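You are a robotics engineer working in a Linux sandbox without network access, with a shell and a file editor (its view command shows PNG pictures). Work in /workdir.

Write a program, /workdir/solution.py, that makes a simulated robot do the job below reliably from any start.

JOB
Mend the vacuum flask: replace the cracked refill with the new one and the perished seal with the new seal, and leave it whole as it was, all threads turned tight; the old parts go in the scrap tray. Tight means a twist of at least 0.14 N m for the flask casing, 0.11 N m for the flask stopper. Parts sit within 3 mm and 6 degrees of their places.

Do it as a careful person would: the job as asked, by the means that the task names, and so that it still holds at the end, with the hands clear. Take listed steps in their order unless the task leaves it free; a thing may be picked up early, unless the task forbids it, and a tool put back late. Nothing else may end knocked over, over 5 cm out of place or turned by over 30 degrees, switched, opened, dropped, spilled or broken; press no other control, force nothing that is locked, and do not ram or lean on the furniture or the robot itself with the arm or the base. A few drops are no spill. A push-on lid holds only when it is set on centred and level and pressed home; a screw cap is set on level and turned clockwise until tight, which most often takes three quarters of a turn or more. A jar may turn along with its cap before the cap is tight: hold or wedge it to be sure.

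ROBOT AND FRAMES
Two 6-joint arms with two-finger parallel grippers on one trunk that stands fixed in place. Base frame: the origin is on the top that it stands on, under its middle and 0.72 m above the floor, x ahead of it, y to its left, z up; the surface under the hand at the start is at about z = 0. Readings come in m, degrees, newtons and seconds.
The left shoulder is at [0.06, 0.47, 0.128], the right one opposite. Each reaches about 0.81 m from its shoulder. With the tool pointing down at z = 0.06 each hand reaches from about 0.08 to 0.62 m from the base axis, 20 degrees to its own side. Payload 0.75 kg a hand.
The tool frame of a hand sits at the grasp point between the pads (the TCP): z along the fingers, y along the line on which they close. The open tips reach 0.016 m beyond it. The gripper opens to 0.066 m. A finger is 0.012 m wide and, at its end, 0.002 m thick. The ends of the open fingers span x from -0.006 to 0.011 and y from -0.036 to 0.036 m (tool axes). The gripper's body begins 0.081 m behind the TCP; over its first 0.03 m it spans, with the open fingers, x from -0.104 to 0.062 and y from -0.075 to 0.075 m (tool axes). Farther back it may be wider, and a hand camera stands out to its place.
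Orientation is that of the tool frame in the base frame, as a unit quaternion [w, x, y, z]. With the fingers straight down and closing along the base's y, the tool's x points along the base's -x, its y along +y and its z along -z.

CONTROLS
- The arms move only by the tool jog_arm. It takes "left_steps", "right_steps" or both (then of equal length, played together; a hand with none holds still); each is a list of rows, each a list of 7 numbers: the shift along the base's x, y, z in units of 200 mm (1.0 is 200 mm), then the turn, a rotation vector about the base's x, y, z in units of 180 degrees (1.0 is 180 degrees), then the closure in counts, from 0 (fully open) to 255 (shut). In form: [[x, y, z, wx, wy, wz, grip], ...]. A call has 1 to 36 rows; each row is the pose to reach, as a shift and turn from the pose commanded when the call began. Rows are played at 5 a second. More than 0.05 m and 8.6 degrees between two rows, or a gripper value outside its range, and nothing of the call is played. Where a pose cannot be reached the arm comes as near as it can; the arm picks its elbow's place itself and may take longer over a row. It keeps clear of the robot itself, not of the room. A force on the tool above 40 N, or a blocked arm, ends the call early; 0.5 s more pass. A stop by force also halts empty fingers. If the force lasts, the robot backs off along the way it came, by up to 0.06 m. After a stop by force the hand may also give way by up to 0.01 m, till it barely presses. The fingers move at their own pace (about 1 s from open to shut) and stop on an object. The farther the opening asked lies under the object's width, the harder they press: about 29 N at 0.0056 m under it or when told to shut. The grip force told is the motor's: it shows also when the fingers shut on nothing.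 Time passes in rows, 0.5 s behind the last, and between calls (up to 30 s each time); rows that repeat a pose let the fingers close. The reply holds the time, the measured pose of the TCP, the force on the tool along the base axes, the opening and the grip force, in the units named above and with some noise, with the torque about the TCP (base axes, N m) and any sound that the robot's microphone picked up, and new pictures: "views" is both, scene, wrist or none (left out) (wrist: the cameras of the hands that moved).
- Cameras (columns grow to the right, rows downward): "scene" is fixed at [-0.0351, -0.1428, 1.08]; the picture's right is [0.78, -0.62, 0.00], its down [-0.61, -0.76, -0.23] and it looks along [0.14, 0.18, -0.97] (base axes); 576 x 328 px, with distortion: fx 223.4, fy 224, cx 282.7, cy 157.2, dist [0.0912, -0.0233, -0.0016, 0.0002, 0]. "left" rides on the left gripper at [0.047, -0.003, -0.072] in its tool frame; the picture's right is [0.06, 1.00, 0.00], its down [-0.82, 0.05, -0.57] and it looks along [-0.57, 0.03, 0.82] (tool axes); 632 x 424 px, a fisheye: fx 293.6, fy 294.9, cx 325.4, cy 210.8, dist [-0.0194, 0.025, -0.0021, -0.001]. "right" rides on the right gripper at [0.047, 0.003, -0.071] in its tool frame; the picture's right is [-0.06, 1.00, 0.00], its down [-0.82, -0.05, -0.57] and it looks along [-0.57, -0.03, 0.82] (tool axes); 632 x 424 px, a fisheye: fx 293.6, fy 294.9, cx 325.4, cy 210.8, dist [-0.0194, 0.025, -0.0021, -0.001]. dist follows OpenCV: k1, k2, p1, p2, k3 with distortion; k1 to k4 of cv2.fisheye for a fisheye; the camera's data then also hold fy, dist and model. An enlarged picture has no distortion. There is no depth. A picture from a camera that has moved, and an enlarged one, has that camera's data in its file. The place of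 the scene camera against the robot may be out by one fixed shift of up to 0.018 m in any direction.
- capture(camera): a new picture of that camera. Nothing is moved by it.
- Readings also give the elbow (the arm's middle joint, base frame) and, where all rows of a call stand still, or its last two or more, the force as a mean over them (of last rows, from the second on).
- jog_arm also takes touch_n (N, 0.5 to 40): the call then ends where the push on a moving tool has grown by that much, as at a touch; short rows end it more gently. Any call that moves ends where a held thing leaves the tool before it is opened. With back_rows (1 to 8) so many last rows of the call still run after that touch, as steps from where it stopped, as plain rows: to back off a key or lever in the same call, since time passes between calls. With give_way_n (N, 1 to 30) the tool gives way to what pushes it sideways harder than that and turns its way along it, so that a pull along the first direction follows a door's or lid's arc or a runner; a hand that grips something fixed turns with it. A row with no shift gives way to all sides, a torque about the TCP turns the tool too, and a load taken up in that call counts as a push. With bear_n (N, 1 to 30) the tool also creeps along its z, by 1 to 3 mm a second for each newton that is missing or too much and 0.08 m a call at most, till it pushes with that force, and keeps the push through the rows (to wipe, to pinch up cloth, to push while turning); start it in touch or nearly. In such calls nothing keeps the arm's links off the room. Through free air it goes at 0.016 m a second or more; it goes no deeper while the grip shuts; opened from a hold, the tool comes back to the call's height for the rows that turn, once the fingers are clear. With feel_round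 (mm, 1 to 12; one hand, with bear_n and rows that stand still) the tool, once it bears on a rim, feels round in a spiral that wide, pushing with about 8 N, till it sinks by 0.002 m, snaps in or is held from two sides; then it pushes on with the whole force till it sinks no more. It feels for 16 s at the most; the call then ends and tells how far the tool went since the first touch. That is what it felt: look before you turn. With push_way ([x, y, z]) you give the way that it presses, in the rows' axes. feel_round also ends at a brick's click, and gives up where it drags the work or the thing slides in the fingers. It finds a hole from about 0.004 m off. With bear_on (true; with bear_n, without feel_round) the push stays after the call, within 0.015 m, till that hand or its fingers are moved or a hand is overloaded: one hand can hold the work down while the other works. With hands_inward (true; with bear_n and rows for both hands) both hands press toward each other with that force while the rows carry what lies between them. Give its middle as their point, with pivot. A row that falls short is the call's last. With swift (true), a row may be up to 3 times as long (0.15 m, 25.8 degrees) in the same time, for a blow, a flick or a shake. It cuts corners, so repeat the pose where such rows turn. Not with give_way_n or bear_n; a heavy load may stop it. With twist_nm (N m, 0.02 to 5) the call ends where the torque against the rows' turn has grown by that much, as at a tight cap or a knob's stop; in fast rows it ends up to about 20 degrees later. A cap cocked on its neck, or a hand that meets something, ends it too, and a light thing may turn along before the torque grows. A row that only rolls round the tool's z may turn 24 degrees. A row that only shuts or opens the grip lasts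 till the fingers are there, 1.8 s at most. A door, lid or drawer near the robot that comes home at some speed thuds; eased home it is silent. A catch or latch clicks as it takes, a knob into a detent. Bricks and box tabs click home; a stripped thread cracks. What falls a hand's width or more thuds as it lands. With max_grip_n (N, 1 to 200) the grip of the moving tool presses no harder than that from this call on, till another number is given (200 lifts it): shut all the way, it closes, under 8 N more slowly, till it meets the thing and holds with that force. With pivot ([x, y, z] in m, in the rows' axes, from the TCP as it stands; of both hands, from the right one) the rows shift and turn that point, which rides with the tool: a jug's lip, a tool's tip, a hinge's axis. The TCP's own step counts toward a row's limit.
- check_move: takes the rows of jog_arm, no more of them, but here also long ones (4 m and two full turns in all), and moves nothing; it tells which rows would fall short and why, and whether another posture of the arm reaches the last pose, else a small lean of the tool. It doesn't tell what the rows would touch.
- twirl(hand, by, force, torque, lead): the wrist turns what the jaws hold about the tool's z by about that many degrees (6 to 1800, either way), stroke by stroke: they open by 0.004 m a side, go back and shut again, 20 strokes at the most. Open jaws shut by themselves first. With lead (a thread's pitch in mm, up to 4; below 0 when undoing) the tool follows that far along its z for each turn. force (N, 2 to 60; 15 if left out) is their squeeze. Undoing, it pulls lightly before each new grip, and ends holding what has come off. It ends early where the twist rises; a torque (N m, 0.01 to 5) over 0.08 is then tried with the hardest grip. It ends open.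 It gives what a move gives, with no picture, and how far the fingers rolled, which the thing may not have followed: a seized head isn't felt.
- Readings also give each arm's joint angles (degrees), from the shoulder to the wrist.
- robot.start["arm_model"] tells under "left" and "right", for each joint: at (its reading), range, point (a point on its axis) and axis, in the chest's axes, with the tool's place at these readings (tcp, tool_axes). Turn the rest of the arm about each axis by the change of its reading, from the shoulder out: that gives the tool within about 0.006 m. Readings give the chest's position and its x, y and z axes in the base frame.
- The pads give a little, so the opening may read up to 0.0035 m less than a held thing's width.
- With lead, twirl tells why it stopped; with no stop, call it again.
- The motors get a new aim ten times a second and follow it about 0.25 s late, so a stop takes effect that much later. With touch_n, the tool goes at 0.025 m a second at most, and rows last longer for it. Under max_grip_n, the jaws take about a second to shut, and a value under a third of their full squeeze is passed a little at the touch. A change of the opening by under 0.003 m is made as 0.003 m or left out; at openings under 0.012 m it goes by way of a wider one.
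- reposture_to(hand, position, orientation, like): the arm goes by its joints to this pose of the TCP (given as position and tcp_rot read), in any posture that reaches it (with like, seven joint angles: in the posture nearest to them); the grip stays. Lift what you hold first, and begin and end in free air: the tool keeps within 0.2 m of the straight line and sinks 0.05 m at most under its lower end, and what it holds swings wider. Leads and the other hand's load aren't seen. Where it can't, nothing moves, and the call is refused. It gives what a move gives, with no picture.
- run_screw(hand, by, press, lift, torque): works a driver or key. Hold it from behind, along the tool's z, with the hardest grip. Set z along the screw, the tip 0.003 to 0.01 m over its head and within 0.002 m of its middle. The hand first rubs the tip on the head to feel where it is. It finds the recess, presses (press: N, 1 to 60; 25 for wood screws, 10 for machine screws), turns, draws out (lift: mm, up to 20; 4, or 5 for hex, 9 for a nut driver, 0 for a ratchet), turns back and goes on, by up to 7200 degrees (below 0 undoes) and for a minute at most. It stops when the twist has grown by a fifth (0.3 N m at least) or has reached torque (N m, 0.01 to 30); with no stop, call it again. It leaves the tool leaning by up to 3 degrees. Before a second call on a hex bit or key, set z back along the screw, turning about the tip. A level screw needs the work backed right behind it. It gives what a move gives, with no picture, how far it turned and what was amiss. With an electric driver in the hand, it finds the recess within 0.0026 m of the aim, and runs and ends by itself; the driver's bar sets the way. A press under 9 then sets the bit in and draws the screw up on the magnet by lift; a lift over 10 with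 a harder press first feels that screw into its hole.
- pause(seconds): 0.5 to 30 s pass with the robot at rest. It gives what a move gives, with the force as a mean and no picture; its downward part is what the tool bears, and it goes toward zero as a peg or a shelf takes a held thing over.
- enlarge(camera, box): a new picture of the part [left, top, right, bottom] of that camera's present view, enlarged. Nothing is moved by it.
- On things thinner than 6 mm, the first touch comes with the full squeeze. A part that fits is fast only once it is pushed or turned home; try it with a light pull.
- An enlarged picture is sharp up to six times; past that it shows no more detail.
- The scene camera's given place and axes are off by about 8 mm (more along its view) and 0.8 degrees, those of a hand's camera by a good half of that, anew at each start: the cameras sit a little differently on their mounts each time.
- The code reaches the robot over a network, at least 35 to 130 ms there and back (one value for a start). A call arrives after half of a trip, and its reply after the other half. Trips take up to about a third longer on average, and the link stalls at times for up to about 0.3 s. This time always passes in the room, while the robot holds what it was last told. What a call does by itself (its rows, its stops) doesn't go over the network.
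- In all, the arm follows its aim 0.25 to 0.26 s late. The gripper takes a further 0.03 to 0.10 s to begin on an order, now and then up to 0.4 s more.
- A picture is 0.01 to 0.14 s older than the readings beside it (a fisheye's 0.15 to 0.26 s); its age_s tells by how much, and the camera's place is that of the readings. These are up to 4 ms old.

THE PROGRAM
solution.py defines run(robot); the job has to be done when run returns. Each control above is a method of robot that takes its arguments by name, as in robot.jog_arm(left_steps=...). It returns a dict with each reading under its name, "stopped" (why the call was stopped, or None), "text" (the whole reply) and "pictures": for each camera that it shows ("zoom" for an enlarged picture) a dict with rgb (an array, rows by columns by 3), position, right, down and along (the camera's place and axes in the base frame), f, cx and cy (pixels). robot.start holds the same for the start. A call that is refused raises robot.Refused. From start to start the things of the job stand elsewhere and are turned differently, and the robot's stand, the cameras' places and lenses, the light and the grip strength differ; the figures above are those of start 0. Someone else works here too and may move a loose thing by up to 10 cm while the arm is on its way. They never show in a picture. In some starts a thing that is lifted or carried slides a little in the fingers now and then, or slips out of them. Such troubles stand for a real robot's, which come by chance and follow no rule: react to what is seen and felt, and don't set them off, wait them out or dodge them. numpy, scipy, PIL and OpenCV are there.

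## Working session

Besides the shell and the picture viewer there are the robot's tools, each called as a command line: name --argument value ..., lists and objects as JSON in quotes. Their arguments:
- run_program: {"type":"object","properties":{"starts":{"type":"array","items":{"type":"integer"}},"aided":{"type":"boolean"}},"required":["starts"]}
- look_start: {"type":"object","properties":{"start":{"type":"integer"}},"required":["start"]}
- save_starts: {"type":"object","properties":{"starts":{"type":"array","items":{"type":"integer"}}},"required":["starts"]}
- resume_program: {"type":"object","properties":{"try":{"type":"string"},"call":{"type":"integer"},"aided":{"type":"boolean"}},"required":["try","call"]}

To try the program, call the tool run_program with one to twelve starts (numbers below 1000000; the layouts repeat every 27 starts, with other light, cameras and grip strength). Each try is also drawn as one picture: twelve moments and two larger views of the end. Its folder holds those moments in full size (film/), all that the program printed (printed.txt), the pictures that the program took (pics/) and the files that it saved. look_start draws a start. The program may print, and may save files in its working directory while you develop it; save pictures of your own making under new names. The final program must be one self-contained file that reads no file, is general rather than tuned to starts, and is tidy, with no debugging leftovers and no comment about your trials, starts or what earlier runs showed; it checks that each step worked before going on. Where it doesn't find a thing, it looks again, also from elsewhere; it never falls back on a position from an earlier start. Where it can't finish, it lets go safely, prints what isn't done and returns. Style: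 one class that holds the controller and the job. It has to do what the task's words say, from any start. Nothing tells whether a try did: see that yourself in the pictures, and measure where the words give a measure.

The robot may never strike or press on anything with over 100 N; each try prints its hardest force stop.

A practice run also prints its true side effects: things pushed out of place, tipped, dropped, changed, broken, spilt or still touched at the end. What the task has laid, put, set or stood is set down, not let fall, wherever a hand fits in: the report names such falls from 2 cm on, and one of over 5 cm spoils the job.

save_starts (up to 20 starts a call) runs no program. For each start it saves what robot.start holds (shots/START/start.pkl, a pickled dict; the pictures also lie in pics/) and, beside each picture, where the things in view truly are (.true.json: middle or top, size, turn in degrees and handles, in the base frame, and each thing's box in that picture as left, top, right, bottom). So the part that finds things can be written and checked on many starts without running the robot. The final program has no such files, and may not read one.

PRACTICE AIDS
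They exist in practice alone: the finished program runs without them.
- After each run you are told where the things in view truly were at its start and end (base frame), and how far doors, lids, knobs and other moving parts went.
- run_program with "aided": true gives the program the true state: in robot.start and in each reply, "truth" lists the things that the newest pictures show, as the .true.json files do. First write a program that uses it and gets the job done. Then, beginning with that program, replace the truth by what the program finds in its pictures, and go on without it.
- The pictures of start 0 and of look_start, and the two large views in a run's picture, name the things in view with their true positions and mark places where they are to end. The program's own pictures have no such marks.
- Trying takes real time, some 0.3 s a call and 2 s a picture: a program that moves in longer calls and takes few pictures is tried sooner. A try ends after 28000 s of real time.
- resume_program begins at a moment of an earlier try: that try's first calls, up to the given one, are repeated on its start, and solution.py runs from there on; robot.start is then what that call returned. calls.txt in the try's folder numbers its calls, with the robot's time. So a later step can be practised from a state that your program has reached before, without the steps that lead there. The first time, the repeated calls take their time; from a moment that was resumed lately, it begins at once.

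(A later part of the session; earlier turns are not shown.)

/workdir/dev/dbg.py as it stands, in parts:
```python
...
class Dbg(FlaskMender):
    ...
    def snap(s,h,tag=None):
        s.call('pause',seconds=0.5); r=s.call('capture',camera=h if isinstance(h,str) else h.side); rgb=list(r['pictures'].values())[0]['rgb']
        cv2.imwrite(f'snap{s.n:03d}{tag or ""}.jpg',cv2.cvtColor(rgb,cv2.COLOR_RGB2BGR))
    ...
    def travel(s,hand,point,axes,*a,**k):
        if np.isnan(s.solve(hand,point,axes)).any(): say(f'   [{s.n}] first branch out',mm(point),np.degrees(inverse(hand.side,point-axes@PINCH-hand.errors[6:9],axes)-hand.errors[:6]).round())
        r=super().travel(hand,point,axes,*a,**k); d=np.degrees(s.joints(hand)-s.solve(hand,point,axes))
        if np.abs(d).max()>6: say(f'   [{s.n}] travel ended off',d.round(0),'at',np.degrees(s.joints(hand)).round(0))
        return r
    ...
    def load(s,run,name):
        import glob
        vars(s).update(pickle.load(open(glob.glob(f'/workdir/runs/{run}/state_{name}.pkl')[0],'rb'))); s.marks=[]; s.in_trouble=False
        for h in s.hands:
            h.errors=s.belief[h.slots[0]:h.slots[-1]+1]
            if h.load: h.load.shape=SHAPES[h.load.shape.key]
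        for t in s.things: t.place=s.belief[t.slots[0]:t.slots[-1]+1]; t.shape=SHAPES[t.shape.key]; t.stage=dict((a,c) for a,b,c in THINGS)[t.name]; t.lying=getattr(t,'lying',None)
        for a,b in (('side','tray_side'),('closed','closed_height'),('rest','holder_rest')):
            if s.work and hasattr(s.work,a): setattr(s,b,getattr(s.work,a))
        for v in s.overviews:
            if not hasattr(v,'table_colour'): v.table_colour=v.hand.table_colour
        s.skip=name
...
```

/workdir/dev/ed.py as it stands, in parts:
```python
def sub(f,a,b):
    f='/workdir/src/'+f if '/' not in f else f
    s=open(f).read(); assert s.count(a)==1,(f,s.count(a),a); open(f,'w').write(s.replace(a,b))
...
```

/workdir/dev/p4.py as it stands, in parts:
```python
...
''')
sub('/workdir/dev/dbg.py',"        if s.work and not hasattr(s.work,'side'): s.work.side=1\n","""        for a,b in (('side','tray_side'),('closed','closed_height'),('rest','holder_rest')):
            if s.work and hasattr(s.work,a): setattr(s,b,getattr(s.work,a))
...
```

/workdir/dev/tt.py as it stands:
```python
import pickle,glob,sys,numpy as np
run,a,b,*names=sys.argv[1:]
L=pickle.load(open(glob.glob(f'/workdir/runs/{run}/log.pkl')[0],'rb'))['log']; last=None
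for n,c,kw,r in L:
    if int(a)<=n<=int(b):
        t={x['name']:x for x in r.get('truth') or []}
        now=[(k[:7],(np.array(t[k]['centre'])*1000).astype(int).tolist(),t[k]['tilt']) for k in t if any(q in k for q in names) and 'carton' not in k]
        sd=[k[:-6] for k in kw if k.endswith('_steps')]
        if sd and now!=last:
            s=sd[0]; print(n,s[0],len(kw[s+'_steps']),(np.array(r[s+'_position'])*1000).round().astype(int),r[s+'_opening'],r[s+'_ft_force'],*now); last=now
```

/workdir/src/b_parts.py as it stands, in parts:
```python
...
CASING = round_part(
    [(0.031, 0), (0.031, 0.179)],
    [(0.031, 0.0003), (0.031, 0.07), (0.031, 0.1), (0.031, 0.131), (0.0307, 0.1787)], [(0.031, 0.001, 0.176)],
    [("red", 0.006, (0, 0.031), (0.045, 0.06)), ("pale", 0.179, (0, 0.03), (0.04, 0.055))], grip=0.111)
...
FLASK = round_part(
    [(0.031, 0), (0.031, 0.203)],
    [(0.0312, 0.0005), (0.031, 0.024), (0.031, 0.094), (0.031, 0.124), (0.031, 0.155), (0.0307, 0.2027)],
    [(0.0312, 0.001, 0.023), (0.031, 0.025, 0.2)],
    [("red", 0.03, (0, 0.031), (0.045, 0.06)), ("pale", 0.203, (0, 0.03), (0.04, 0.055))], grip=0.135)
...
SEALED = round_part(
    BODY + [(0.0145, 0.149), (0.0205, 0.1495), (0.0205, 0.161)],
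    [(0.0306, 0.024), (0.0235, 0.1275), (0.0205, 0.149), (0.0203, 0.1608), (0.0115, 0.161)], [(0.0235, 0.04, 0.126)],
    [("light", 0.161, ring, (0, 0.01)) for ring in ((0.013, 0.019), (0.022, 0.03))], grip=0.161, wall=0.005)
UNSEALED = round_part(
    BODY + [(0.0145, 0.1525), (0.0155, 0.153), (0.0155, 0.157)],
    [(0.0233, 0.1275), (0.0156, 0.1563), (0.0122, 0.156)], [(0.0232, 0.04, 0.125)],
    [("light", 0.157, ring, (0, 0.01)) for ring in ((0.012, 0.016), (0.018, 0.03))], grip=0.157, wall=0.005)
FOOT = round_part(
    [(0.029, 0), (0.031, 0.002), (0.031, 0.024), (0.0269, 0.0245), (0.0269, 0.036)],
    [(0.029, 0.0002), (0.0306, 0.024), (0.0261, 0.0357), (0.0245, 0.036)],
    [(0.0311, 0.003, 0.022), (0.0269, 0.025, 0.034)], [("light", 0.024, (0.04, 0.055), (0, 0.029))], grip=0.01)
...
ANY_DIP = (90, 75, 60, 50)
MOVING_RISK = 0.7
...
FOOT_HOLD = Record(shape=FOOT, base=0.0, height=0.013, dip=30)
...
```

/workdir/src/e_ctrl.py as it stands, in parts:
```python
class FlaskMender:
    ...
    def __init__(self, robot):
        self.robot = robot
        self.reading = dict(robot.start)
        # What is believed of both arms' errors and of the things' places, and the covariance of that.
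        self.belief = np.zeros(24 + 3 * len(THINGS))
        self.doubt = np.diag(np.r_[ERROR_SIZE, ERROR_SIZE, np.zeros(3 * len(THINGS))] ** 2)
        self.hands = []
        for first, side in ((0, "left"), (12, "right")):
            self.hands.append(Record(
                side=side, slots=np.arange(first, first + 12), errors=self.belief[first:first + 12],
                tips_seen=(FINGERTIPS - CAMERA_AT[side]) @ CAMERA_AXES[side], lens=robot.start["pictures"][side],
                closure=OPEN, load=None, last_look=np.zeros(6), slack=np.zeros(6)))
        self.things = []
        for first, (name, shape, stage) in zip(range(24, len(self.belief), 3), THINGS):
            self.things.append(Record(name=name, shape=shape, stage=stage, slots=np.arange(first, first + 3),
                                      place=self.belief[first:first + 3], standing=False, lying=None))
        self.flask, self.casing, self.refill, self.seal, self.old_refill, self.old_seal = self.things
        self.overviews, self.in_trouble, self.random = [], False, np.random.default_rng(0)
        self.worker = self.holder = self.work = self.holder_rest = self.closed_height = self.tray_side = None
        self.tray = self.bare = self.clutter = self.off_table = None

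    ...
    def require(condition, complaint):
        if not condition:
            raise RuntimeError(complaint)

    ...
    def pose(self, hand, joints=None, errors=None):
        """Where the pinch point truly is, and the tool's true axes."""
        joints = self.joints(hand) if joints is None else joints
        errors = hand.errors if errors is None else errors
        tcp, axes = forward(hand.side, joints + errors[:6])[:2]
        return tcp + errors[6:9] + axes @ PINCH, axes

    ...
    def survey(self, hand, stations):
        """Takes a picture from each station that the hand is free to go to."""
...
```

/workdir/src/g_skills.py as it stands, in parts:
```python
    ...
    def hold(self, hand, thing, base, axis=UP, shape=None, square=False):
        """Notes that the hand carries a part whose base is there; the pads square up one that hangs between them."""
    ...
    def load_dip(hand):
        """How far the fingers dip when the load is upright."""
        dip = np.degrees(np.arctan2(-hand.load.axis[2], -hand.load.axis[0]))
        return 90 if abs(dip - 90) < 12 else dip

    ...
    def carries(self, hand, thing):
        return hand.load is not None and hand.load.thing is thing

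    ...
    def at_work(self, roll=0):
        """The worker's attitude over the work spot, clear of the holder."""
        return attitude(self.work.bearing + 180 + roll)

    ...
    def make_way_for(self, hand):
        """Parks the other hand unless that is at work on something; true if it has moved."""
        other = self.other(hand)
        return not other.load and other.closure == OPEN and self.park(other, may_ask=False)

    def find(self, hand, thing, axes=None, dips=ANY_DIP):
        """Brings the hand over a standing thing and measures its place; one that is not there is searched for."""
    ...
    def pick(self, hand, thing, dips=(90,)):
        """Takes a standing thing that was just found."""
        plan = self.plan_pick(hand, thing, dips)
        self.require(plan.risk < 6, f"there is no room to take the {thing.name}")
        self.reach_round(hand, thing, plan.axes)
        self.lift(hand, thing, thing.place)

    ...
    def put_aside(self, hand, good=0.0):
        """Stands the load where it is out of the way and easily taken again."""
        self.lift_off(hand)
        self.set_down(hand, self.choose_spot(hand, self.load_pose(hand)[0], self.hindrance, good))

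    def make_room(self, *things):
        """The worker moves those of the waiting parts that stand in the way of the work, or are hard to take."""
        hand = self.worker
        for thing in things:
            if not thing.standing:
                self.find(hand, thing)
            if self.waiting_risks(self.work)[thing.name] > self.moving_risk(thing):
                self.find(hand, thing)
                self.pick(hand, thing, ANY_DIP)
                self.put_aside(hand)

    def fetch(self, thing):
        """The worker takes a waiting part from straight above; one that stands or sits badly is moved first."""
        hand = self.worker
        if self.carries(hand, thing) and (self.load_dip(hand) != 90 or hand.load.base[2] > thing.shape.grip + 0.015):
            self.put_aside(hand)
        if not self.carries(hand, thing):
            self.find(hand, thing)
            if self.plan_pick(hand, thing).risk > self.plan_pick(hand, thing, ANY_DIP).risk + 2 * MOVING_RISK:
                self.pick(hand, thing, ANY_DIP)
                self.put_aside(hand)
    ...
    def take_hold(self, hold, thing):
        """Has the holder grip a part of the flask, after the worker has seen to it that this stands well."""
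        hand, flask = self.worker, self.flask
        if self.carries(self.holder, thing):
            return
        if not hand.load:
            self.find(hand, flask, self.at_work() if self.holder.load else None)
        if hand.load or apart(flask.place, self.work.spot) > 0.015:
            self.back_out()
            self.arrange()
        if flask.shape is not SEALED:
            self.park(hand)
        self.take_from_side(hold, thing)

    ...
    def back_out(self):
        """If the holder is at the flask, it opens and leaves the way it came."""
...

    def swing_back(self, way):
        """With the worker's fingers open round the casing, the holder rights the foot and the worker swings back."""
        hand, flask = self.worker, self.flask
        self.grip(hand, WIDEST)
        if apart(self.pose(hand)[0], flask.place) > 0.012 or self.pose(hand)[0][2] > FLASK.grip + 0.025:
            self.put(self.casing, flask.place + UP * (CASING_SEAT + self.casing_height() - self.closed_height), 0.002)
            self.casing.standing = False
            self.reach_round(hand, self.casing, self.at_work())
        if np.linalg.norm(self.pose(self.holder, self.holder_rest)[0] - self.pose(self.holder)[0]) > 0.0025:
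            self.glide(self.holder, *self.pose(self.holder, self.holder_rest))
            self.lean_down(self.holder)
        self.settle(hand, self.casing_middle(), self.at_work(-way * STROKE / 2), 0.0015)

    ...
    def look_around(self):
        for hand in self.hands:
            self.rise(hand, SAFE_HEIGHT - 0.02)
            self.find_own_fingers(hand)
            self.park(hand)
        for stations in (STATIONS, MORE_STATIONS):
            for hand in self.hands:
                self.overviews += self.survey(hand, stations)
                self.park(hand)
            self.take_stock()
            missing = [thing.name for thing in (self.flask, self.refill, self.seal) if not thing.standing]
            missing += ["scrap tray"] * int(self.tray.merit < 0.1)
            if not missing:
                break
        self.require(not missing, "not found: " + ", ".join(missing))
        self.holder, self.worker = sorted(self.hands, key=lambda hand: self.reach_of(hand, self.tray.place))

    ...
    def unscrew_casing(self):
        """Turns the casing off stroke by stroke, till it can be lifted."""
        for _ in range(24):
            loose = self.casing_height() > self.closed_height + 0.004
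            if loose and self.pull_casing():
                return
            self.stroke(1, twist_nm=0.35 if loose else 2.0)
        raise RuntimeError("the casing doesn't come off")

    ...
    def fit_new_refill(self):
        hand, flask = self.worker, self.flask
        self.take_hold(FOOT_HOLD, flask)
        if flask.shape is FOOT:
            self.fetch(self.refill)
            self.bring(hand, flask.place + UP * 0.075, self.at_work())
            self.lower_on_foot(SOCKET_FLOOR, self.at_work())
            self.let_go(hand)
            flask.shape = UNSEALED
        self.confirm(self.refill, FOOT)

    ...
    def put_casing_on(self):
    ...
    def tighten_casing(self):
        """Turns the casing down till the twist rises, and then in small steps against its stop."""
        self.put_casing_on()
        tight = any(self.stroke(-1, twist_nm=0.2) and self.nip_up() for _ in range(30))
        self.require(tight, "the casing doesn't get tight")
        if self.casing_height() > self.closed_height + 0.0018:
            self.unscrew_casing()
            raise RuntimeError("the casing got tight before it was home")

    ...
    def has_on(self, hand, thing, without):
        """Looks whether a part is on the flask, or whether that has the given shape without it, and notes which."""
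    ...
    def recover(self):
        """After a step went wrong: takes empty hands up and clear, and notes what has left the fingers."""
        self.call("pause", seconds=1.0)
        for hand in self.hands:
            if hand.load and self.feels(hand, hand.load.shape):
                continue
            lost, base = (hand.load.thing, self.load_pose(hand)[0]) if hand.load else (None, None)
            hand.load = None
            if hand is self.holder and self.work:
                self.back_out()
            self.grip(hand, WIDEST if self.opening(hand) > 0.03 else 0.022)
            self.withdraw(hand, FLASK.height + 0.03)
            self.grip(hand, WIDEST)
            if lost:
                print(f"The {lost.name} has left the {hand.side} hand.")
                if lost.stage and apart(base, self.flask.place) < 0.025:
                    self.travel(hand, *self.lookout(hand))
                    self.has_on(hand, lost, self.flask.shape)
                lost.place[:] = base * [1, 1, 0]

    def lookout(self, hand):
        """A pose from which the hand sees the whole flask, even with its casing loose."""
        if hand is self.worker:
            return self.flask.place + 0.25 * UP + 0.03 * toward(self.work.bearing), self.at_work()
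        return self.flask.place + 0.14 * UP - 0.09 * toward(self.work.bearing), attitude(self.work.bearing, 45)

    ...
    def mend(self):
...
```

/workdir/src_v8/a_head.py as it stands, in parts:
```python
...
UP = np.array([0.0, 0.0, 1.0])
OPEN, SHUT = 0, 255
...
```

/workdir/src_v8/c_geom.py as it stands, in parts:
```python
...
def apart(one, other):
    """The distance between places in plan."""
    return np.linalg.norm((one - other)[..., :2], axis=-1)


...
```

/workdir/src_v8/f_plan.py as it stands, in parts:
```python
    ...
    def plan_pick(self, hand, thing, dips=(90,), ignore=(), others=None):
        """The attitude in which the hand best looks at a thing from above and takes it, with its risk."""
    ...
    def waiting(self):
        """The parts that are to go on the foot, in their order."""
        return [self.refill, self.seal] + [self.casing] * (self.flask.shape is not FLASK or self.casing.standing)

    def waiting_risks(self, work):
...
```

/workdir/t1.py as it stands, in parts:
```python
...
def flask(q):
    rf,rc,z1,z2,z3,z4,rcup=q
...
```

```bash
cd /workdir; for r in 046_start14 058_start14 044_start11; do echo "## $r"; grep -h -B1 -A6 "left the tool" runs/$r/out.txt | head -12 | cut -c1-170; grep "T \(new seal\|perished\|flask casing\|flask cup\)" runs/$r/more.txt | tail -4; done; python3 dev/tt.py 065_start411 476 900 "perished seal" | tail -2; sed -n 1,149p src/c_geom.py
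```

```text
## 046_start14
   [110] load l sees NEW_SEAL 0.45 off [ -0.1   1.3 -19.1] tilt [ 0.8 13.6] was [-2.  1.]
   !! [111] jog_arm ['stopped in row 1 (left hand): the held thing left the tool; the commanded pose is now the measured one']
>> grip_flask: stopped in row 1 (left hand): the held thing left the tool; the commanded pose is now the measured one
   [111] at play < nudge < glide < push_down < push_down < set_down < put_aside < make_room < grip_flask
>> The new seal has left the left hand.
>> Looking for the new seal.
   ~~ [134] new seal moved [0.03, 0.144, 0.006] [0.03, 0.219, 0.006] tilt 0
   [135] fit l NEW_SEAL 0.00 off [ 0.6 -0.7  0.1] tilt [ 0. -0.]
   [135] fit l NEW_SEAL 0.00 off [-15.4 -16.5  -0.5] tilt [0.  1.3]
--
>> Looking for the scrap tray.
   !! [623] jog_arm ['heard: thud', 'stopped in row 3 (right hand): the held thing left the tool; the commanded pose is now the measured one']
   T new seal [0.03, 0.219, 0.006] yaw -89.0 tilt 0 [0.0, 0.012]
   T flask casing [0.175, 0.326, 0.079] yaw -159.0 tilt 0 [0.0, 0.158]
   T flask cup [0.175, 0.326, 0.155] yaw -159.0 tilt 0 [0.131, 0.179]
   T perished seal [0.149, 0.333, 0.219] yaw 155.0 tilt 1 [0.212, 0.225]
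## 058_start14
   [395] travel ended off [-1. -3. -4.  2.  6. -6.] at [111. -14. 127. -12.  69. -81.]
   !! [479] jog_arm ['stopped in row 1 (right hand): the held thing left the tool; the commanded pose is now the measured one']
>> scrap_old_seal: stopped in row 1 (right hand): the held thing left the tool; the commanded pose is now the measured one
   [479] at play < nudge < glide < go_straight < rise < lift < pick < take_for_scrap < scrap_old_seal
>> The perished seal has left the right hand.
>> Looking for the perished seal.
>> scrap_old_seal: the perished seal can't be found
   [522] at search < take_for_scrap < scrap_old_seal
>> Looking for the perished seal.
   T new seal [0.056, 0.147, 0.155] yaw -48.0 tilt 0 [0.149, 0.161]
   T flask casing [0.055, 0.147, 0.103] yaw 147.0 tilt 0 [0.024, 0.182]
   T flask cup [0.055, 0.147, 0.179] yaw 147.0 tilt 0 [0.155, 0.203]
   T perished seal [0.135, 0.112, 0.006] yaw 125.0 tilt 0 [0.0, 0.012]
## 044_start11
   !! [259] jog_arm ['stopped in row 3 (right hand): the held thing left the tool; the commanded pose is now the measured one']
>> park_casing: stopped in row 3 (right hand): the held thing left the tool; the commanded pose is now the measured one
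   [259] at play < nudge < glide < go_straight < park_casing
>> The casing has left the right hand.
   [266] fit r SEALED 0.17 off [  4.7 -10.8   0. ] tilt [ 0.2 -0.9]
   [266] fit r SEALED 0.31 off [  4.7 -11.3  -0.5] tilt [-0. -2.]
>> Looking for the flask.
>> pull_old_seal: the flask can't be found
   T flask cup [0.328, -0.141, 0.185] yaw -119.0 tilt 0 [0.161, 0.209]
   T new seal [0.138, -0.166, 0.006] yaw -5.0 tilt 0 [0.0, 0.012]
   T flask casing [0.328, -0.141, 0.109] yaw -119.0 tilt 0 [0.03, 0.188]
   T flask cup [0.328, -0.141, 0.185] yaw -119.0 tilt 0 [0.161, 0.209]
479 l 4 [142 150 337] 0.0657 [-1.6, 3.2, -4.3] ('perishe', [119, 29, 21], 133)
482 l 10 [ 52 236 337] 0.0657 [0.5, -4.0, 2.4]

# ---- Geometry ----

def unit(vector):
    vector = np.asarray(vector, float)
    return vector / (np.linalg.norm(vector, axis=-1, keepdims=True) + 1e-12)


def turned(rotation_vector):
    return Rotation.from_rotvec(rotation_vector).as_matrix()


def turn_between(start, end):
    """The rotation vector, in base axes, that takes one attitude to the other."""
    return Rotation.from_matrix(end @ start.T).as_rotvec()


def poses_between(start, end, metres, radians):
    """Even steps from one pose (a place and axes) to another, none longer than so much."""
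    shift, turn = end[0] - start[0], turn_between(start[1], end[1])
    count = int(max(np.linalg.norm(shift) / metres, np.linalg.norm(turn) / radians)) + 1
    return [(start[0] + shift * k / count, turned(turn * k / count) @ start[1]) for k in range(1, count + 1)]


def about(axis, angle):
    """Rotation matrices about axis number 0, 1 or 2, for any array of angles."""
    angle = np.asarray(angle, float)
    i, j = (axis + 1) % 3, (axis + 2) % 3
    matrix = np.zeros(angle.shape + (3, 3))
    matrix[..., axis, axis] = 1
    matrix[..., i, i] = matrix[..., j, j] = np.cos(angle)
    matrix[..., j, i], matrix[..., i, j] = np.sin(angle), -np.sin(angle)
    return matrix


def attitude(bearing, dip=90):
    """The tool's axes with the fingers toward a bearing and so many degrees below the level."""
    return about(2, np.radians(bearing)) @ about(1, np.radians(90 + np.asarray(dip, float)))


def toward(bearing):
    return about(2, np.radians(bearing))[..., 0]


def bearing_of(vector):
    return np.degrees(np.arctan2(vector[..., 1], vector[..., 0]))


def across(axis):
    """Two unit vectors at right angles to an axis and to each other."""
    first = unit(np.cross(axis, [1, 0, 0] if abs(axis[0]) < 0.9 else [0, 1, 0]))
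    return first, np.cross(axis, first)


def grid(xs, ys, z=0.0):
    x, y = np.meshgrid(xs, ys, indexing="ij")
    return np.stack([x, y, np.full(x.shape, float(z))], -1)


def gap_to_prism(sideways, points, height):
    """The distance of points from an upright prism, given their distance from it in plan."""
    above = points[..., 2] - height
    return np.hypot(np.maximum(sideways, 0), np.maximum(above, 0)) + np.minimum(np.maximum(sideways, above), 0)


def gap_to_cylinder(points, middle, radius, height):
    return gap_to_prism(np.linalg.norm(points[..., :2] - middle[:2], axis=-1) - radius, points, height)


def risk_of(gap):
    """How unwelcome a clearance is: nothing from 3 cm on, 1 at 1 cm."""
    return (np.maximum(0.03 - gap, 0) / 0.02) ** 3


def apart(one, other):
    """The distance between places in plan."""
    return np.linalg.norm((one - other)[..., :2], axis=-1)


def closure_for(width):
    return round(SHUT * (1 - width / WIDEST))


def forward(side, joints):
    """The TCP, the tool's axes, the elbow and the wrist at these joint angles."""
    q = np.moveaxis(joints * JOINT_SIGN[side], -1, 0)
    swing = about(2, q[0])
    elbow = SHOULDER[side] + (swing @ about(1, q[1] + ELBOW_KINK))[..., 2] * UPPER_ARM
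    forearm = swing @ about(1, q[1] + q[2])
    wrist = elbow + forearm[..., 2] * FOREARM
    axes = forearm @ about(2, q[3]) @ about(1, q[4]) @ about(2, q[5])
    return wrist + axes[..., 2] * WRIST_TO_TCP, axes, elbow, wrist


def inverse(side, tcp, axes, forearm_roll=0.0):
    """Joint angles for a pose, with the forearm's roll nearest to the given one; NaN out of reach."""
    wrist = tcp - axes[..., 2] * WRIST_TO_TCP - SHOULDER[side]
    swing = np.arctan2(wrist[..., 1], wrist[..., 0])
    cosine = ((wrist ** 2).sum(-1) - UPPER_ARM ** 2 - FOREARM ** 2) / (2 * UPPER_ARM * FOREARM)
    bend = np.arccos(np.where(np.abs(cosine) <= 1, cosine, np.nan))
    lean = (np.arctan2(np.hypot(wrist[..., 0], wrist[..., 1]), wrist[..., 2])
            - np.arctan2(FOREARM * np.sin(bend), UPPER_ARM + FOREARM * np.cos(bend)))
    m = np.swapaxes(about(2, swing) @ about(1, lean + bend), -1, -2) @ axes
    roll = forearm_roll * JOINT_SIGN[side][3]
    s = np.where(m[..., 0, 2] * np.cos(roll) + m[..., 1, 2] * np.sin(roll) >= 0, 1, -1)
    return JOINT_SIGN[side] * np.stack([
        swing, lean - ELBOW_KINK, bend + ELBOW_KINK, np.arctan2(s * m[..., 1, 2], s * m[..., 0, 2]),
        s * np.arccos(np.clip(m[..., 2, 2], -1, 1)), np.arctan2(s * m[..., 2, 1], -s * m[..., 2, 0])], -1)


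# ---- Pictures ----

def make_view(picture):
    """A picture with its lens; the camera's place and axes are filled in by whoever knows them."""
    return Record(rgb=picture["rgb"], focal=np.array([picture["f"], picture.get("fy", picture["f"])]),
                  centre=np.array([picture["cx"], picture["cy"]]),
                  fisheye=picture["dist"] if picture.get("model") == "fisheye" else None,
                  eye=None, axes=None, screens=[])


def project(view, points):
    local = (points - view.eye) @ view.axes
    if view.fisheye is None:
        return local[..., :2] / np.maximum(local[..., 2:], 1e-4) * view.focal + view.centre
    off_axis = np.linalg.norm(local[..., :2], axis=-1, keepdims=True) + 1e-12
    angle = np.arctan2(off_axis, local[..., 2:])
    bent = angle * np.polyval([*view.fisheye[3::-1], 1], np.minimum(angle, 1.5) ** 2)
    return local[..., :2] / off_axis * bent * view.focal + view.centre


def in_sight(view, points):
    """Which points lie in the picture and are not behind the hand's own fingers."""
    pixels, rays = project(view, points), points - view.eye
    seen = ((pixels > 3) & (pixels < np.array(view.rgb.shape[1::-1]) - 4)).all(-1)
    seen &= unit(rays) @ view.axes[:, 2] > 0.5
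    for faces in view.screens:
        rate = rays @ faces[:, :3].T + 1e-12
        crossing = -(faces[:, :3] @ view.eye + faces[:, 3]) / rate
        seen &= np.where(rate < 0, crossing, 0).max(-1) > np.where(rate > 0, crossing, 1).min(-1).clip(max=1)
    return seen


def sample(image, pixels):
    pixels = pixels.astype(np.float32)
    return cv2.remap(image, pixels[..., 0], pixels[..., 1], cv2.INTER_LINEAR, borderMode=cv2.BORDER_REPLICATE)


def smoothed(rgb, blur):
    return cv2.GaussianBlur(np.sqrt(rgb.astype(np.float32) / 255), (0, 0), blur)
```

```bash
cd /workdir; python3 - <<'EOF'
import cv2,numpy as np
ims=[cv2.imread(f'runs/073_start437/snap{n}.jpg') for n in (565,568,571,574,577,580)]
cv2.imwrite('v/m.png',np.vstack([np.hstack(ims[:3]),np.hstack(ims[3:])]))
EOF
grep "peak new seal" runs/073_start437/more.txt | tail -12
```

```text
   peak new seal [ 50. -90.   0.] 0.42
   peak new seal [232.5 325.    0. ] 0.06
   peak new seal [230.  147.5   0. ] 0.06
   peak new seal [-350. -650.    0.] 0.0
   peak new seal [ 415.  -152.5    0. ] 0.05
   peak new seal [377.5 -82.5   0. ] 0.03
   peak new seal [192.5   0.    0. ] 0.02
   peak new seal [-350. -650.    0.] 0.0
   peak new seal [ 65.  -12.5   0. ] 0.16
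   peak new seal [ 470.  -217.5    0. ] 0.04
   peak new seal [ 412.5 -155.     0. ] 0.03
```

View /workdir/v/m.png

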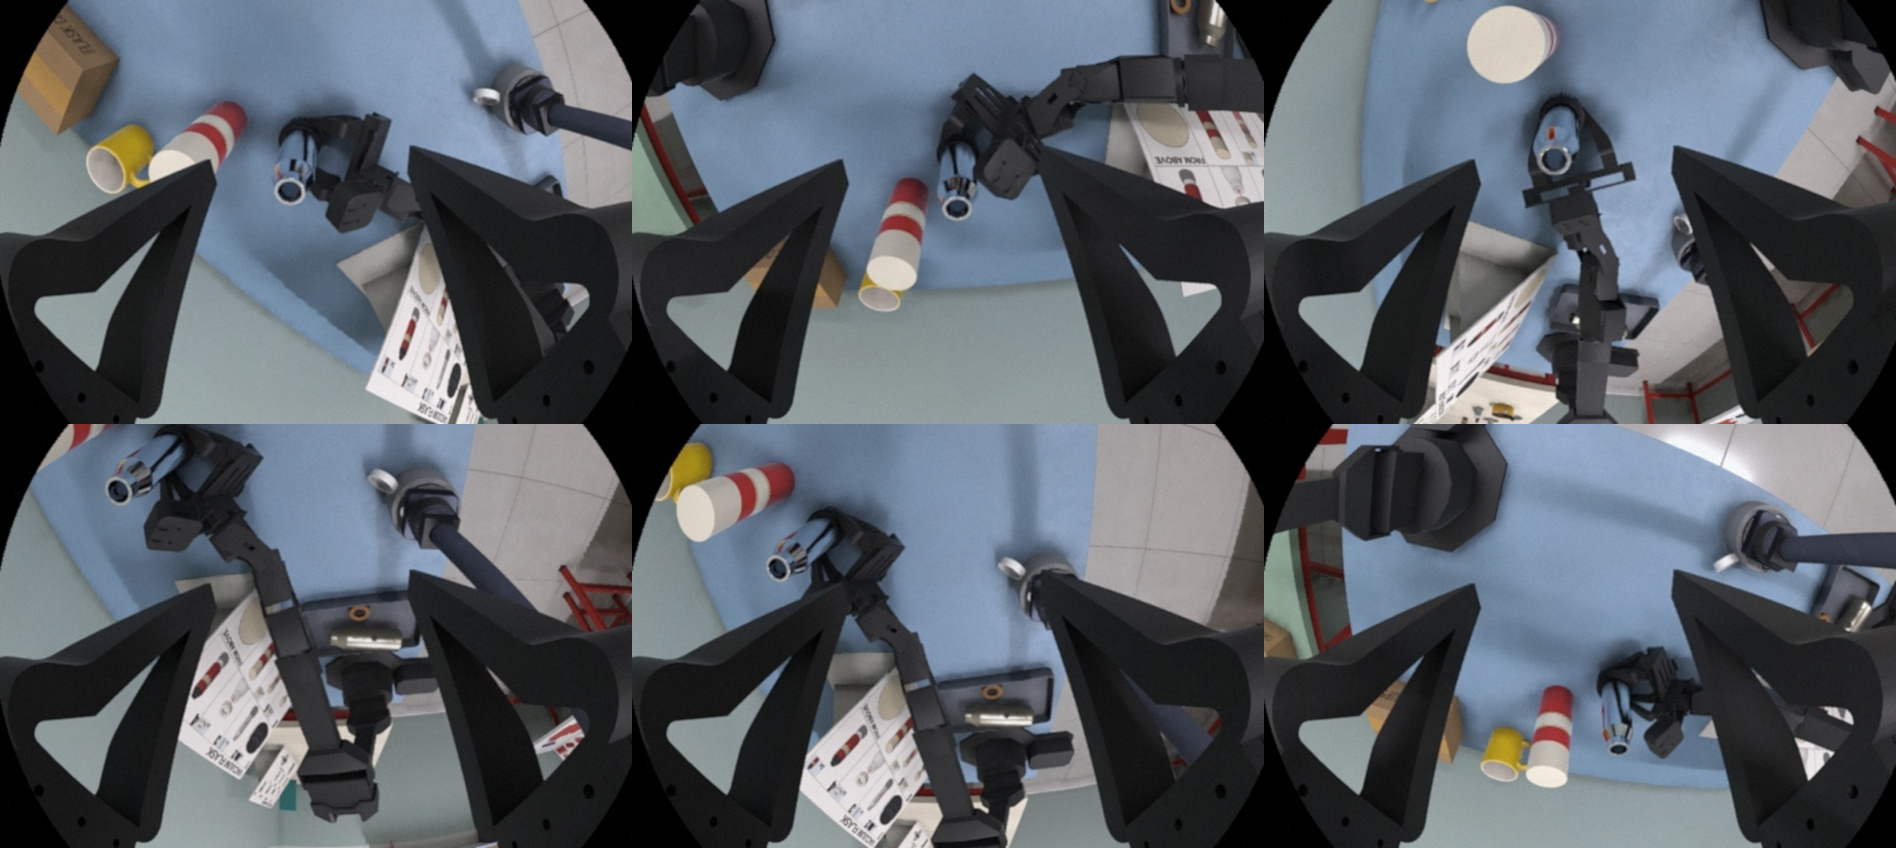

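```bash
cd /workdir; cp -r src src_v9; cd dev; cat > /tmp/e.py <<'EOF'
from ed import *
sub(F,'''        """The parts that are to go on the foot, in their order."""
        return [self.refill, self.seal] + [self.casing] * (self.flask.shape is not FLASK or self.casing.standing)
''','''        """The parts that are yet to go on the foot, in their order."""
        shape, parts = self.flask.shape, [self.refill, self.seal, self.casing]
        if self.refitting:
            return parts[[stage is shape for stage in (FOOT, UNSEALED, SEALED, FLASK)].index(True):]
        return parts if shape is not FLASK or self.casing.standing else parts[:2]
''')
sub(E,"        self.overviews, self.in_trouble, self.random = [], False, np.random.default_rng(0)\n",
"        self.overviews, self.random = [], np.random.default_rng(0)\n        self.in_trouble = self.refitting = False\n")
sub(E,'''            views += self.survey(hand, stations)
            if views and''','''            if stations and hand is self.worker:
                self.send_holder_off()
            views += self.survey(hand, stations)
            if views and''')
sub(G,'''        hand = self.worker
        if self.carries(hand, thing) and (self.load_dip(hand) != 90 or hand.load.base[2] > thing.shape.grip + 0.015):
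            self.put_aside(hand)
        if not self.carries(hand, thing):
            self.find(hand, thing)
            if self.plan_pick(hand, thing).risk > self.plan_pick(hand, thing, ANY_DIP).risk + 2 * MOVING_RISK:
                self.pick(hand, thing, ANY_DIP)
                self.put_aside(hand)
                self.find(hand, thing)
            self.pick(hand, thing)
''','''        hand = self.worker
        self.take_hold(FOOT_HOLD, self.flask)
        if self.carries(hand, thing) and (self.load_dip(hand) != 90 or hand.load.base[2] > thing.shape.grip + 0.015):
            self.put_aside(hand)
        if self.carries(hand, thing):
            return
        self.find(hand, thing)
        if self.plan_pick(hand, thing).risk > self.plan_pick(hand, thing, ANY_DIP).risk + 2 * MOVING_RISK:
            self.pick(hand, thing, ANY_DIP)
            self.put_aside(hand)
            self.find(hand, thing)
        if not self.holder.load:
            self.make_room(thing)
            self.take_hold(FOOT_HOLD, self.flask)
            self.find(hand, thing)
        self.require(self.holder.load, "the holder had to leave the flask")
        self.pick(hand, thing)
''')
sub(G,'''        if not hand.load:
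            self.find(hand, flask, self.at_work() if self.holder.load else None)
        if hand.load or apart(flask.place, self.work.spot) > 0.015:
            self.back_out()
''','''        in_order = all(part.standing for part in self.waiting()) and not hand.load
        if in_order:
            self.find(hand, flask, self.at_work() if self.holder.load else None)
        if not in_order or apart(flask.place, self.work.spot) > 0.015:
            self.back_out()
''')
sub(G,'''    def swing_back(self, way):''','''    def send_holder_off(self):
        """The holder leaves the flask for its own side, so that nothing is hidden by it or leans on it."""
        if self.work:
            self.back_out()
            self.make_way_for(self.worker)

    def swing_back(self, way):''')
sub(G,'''        """Turns the casing off stroke by stroke, till it can be lifted."""
''','''        """Turns the casing off stroke by stroke, till it can be lifted."""
        self.take_hold(FOOT_HOLD, self.flask)
''')
sub(G,'''        self.take_hold(FOOT_HOLD, flask)
        if flask.shape is FOOT:
''','''        self.refitting = True
        if flask.shape is FOOT:
''')
sub(G,'''        self.put_casing_on()
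        tight''','''        self.put_casing_on()
        self.take_hold(FOOT_HOLD, self.flask)
        tight''')
sub(G,'''                if lost.stage and apart(base, self.flask.place) < 0.025:
                    self.travel(hand, *self.lookout(hand))
                    self.has_on(hand, lost, self.flask.shape)
                lost.place[:] = base * [1, 1, 0]
''','''                over_flask = lost.stage and apart(base, self.flask.place) < 0.025
                if over_flask:
                    self.travel(hand, *self.lookout(hand))
                if not (over_flask and self.has_on(hand, lost, self.flask.shape)):
                    lost.place[:] = base * [1, 1, 0]
                    self.send_holder_off()
''')
sub('/workdir/dev/dbg.py',"s.marks=[]; s.in_trouble=False","s.marks=[]; s.in_trouble=False; s.refitting=name in('fit_new_refill','fit_new_seal','put_casing_on','tighten_casing')")
EOF
PYTHONPATH=. python3 /tmp/e.py; cd ..; grep -n "def fit_new_refill" -A48 src/g_skills.py; cat > dev/t_435.py <<'EOF'
def main(s):
    s.load('073_start435','fit_new_seal'); s.n=574; h=s.worker; h.closure=SHUT
    s.snap(h); p,ax=s.pose(h); s.casing.standing=False; s.hold(h,s.casing,p-UP*CASING.grip); s.in_trouble=True
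    s.mend()
EOF
dev/m.sh dev/t_435.py
```

```text
500:    def fit_new_refill(self):
501-        hand, flask = self.worker, self.flask
502-        self.refitting = True
503-        if flask.shape is FOOT:
504-            self.fetch(self.refill)
505-            self.bring(hand, flask.place + UP * 0.075, self.at_work())
506-            self.lower_on_foot(SOCKET_FLOOR, self.at_work())
507-            self.let_go(hand)
508-            flask.shape = UNSEALED
509-        self.confirm(self.refill, FOOT)
510-
511-    def confirm(self, thing, without):
512-        """The worker makes sure that a part which it has just fitted is there, and measures the flask with it."""
513-        hand, flask = self.worker, self.flask
514-        self.put(flask, flask.place, 0.002)
515-        self.travel(hand, self.way_in(flask, self.at_work())[0], self.at_work())
516-        self.require(self.has_on(hand, thing, without), f"the {thing.name} is not on the flask")
517-        self.require(self.measure(hand, flask), f"the {thing.name} doesn't sit as it should")
518-
519-    def lower_on_neck(self):
520-        """Sets the new seal on the refill's neck, which it looks at past the seal."""
521-        hand, flask, axes = self.worker, self.flask, self.at_work()
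522-        for offset in ([0, 0, 0], [0, 0, 0], [0.0012, 0, 0], [-0.0012, 0, 0], [0, 0.0012, 0], [0, -0.0012, 0]):
523-            self.lift_off(hand)
524-            self.bring(hand, flask.place + UP * 0.183, axes)
525-            self.measure(hand, flask)
526-            self.go_straight(hand, *self.upright(hand, flask.place + offset + UP * 0.163, axes), step=0.01)
527-            self.push_down(hand, *self.upright(hand, flask.place + offset + UP * SEAL_SEAT, axes), step=0.002)
528-            self.check_load(hand)
529-            base, axis = self.load_pose(hand)
530-            self.debug_neck(base, axis)
531-            if base[2] < SEAL_SEAT + 0.0073 and axis[2] > 0.99:
532-                return
533-        raise RuntimeError("the new seal doesn't go onto the neck")
534-
535-    def fit_new_seal(self):
536-        hand, flask = self.worker, self.flask
537-        if flask.shape is UNSEALED:
538-            self.fetch(self.seal)
539-            self.lower_on_neck()
540-            self.let_go(hand)
541-            flask.shape = SEALED
542-        self.require(any(self.press_top(0.029, force, roll) < 0.0013 for force, roll in ((17, 0), (27, 30), (27, -30))),
543-                     "the new seal doesn't go home")
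544-        self.confirm(self.seal, UNSEALED)
545-
546-    def put_casing_on(self):
547-        hand, flask, axes = self.worker, self.flask, self.at_work(STROKE / 2)
548-        if flask.shape is FLASK:
```

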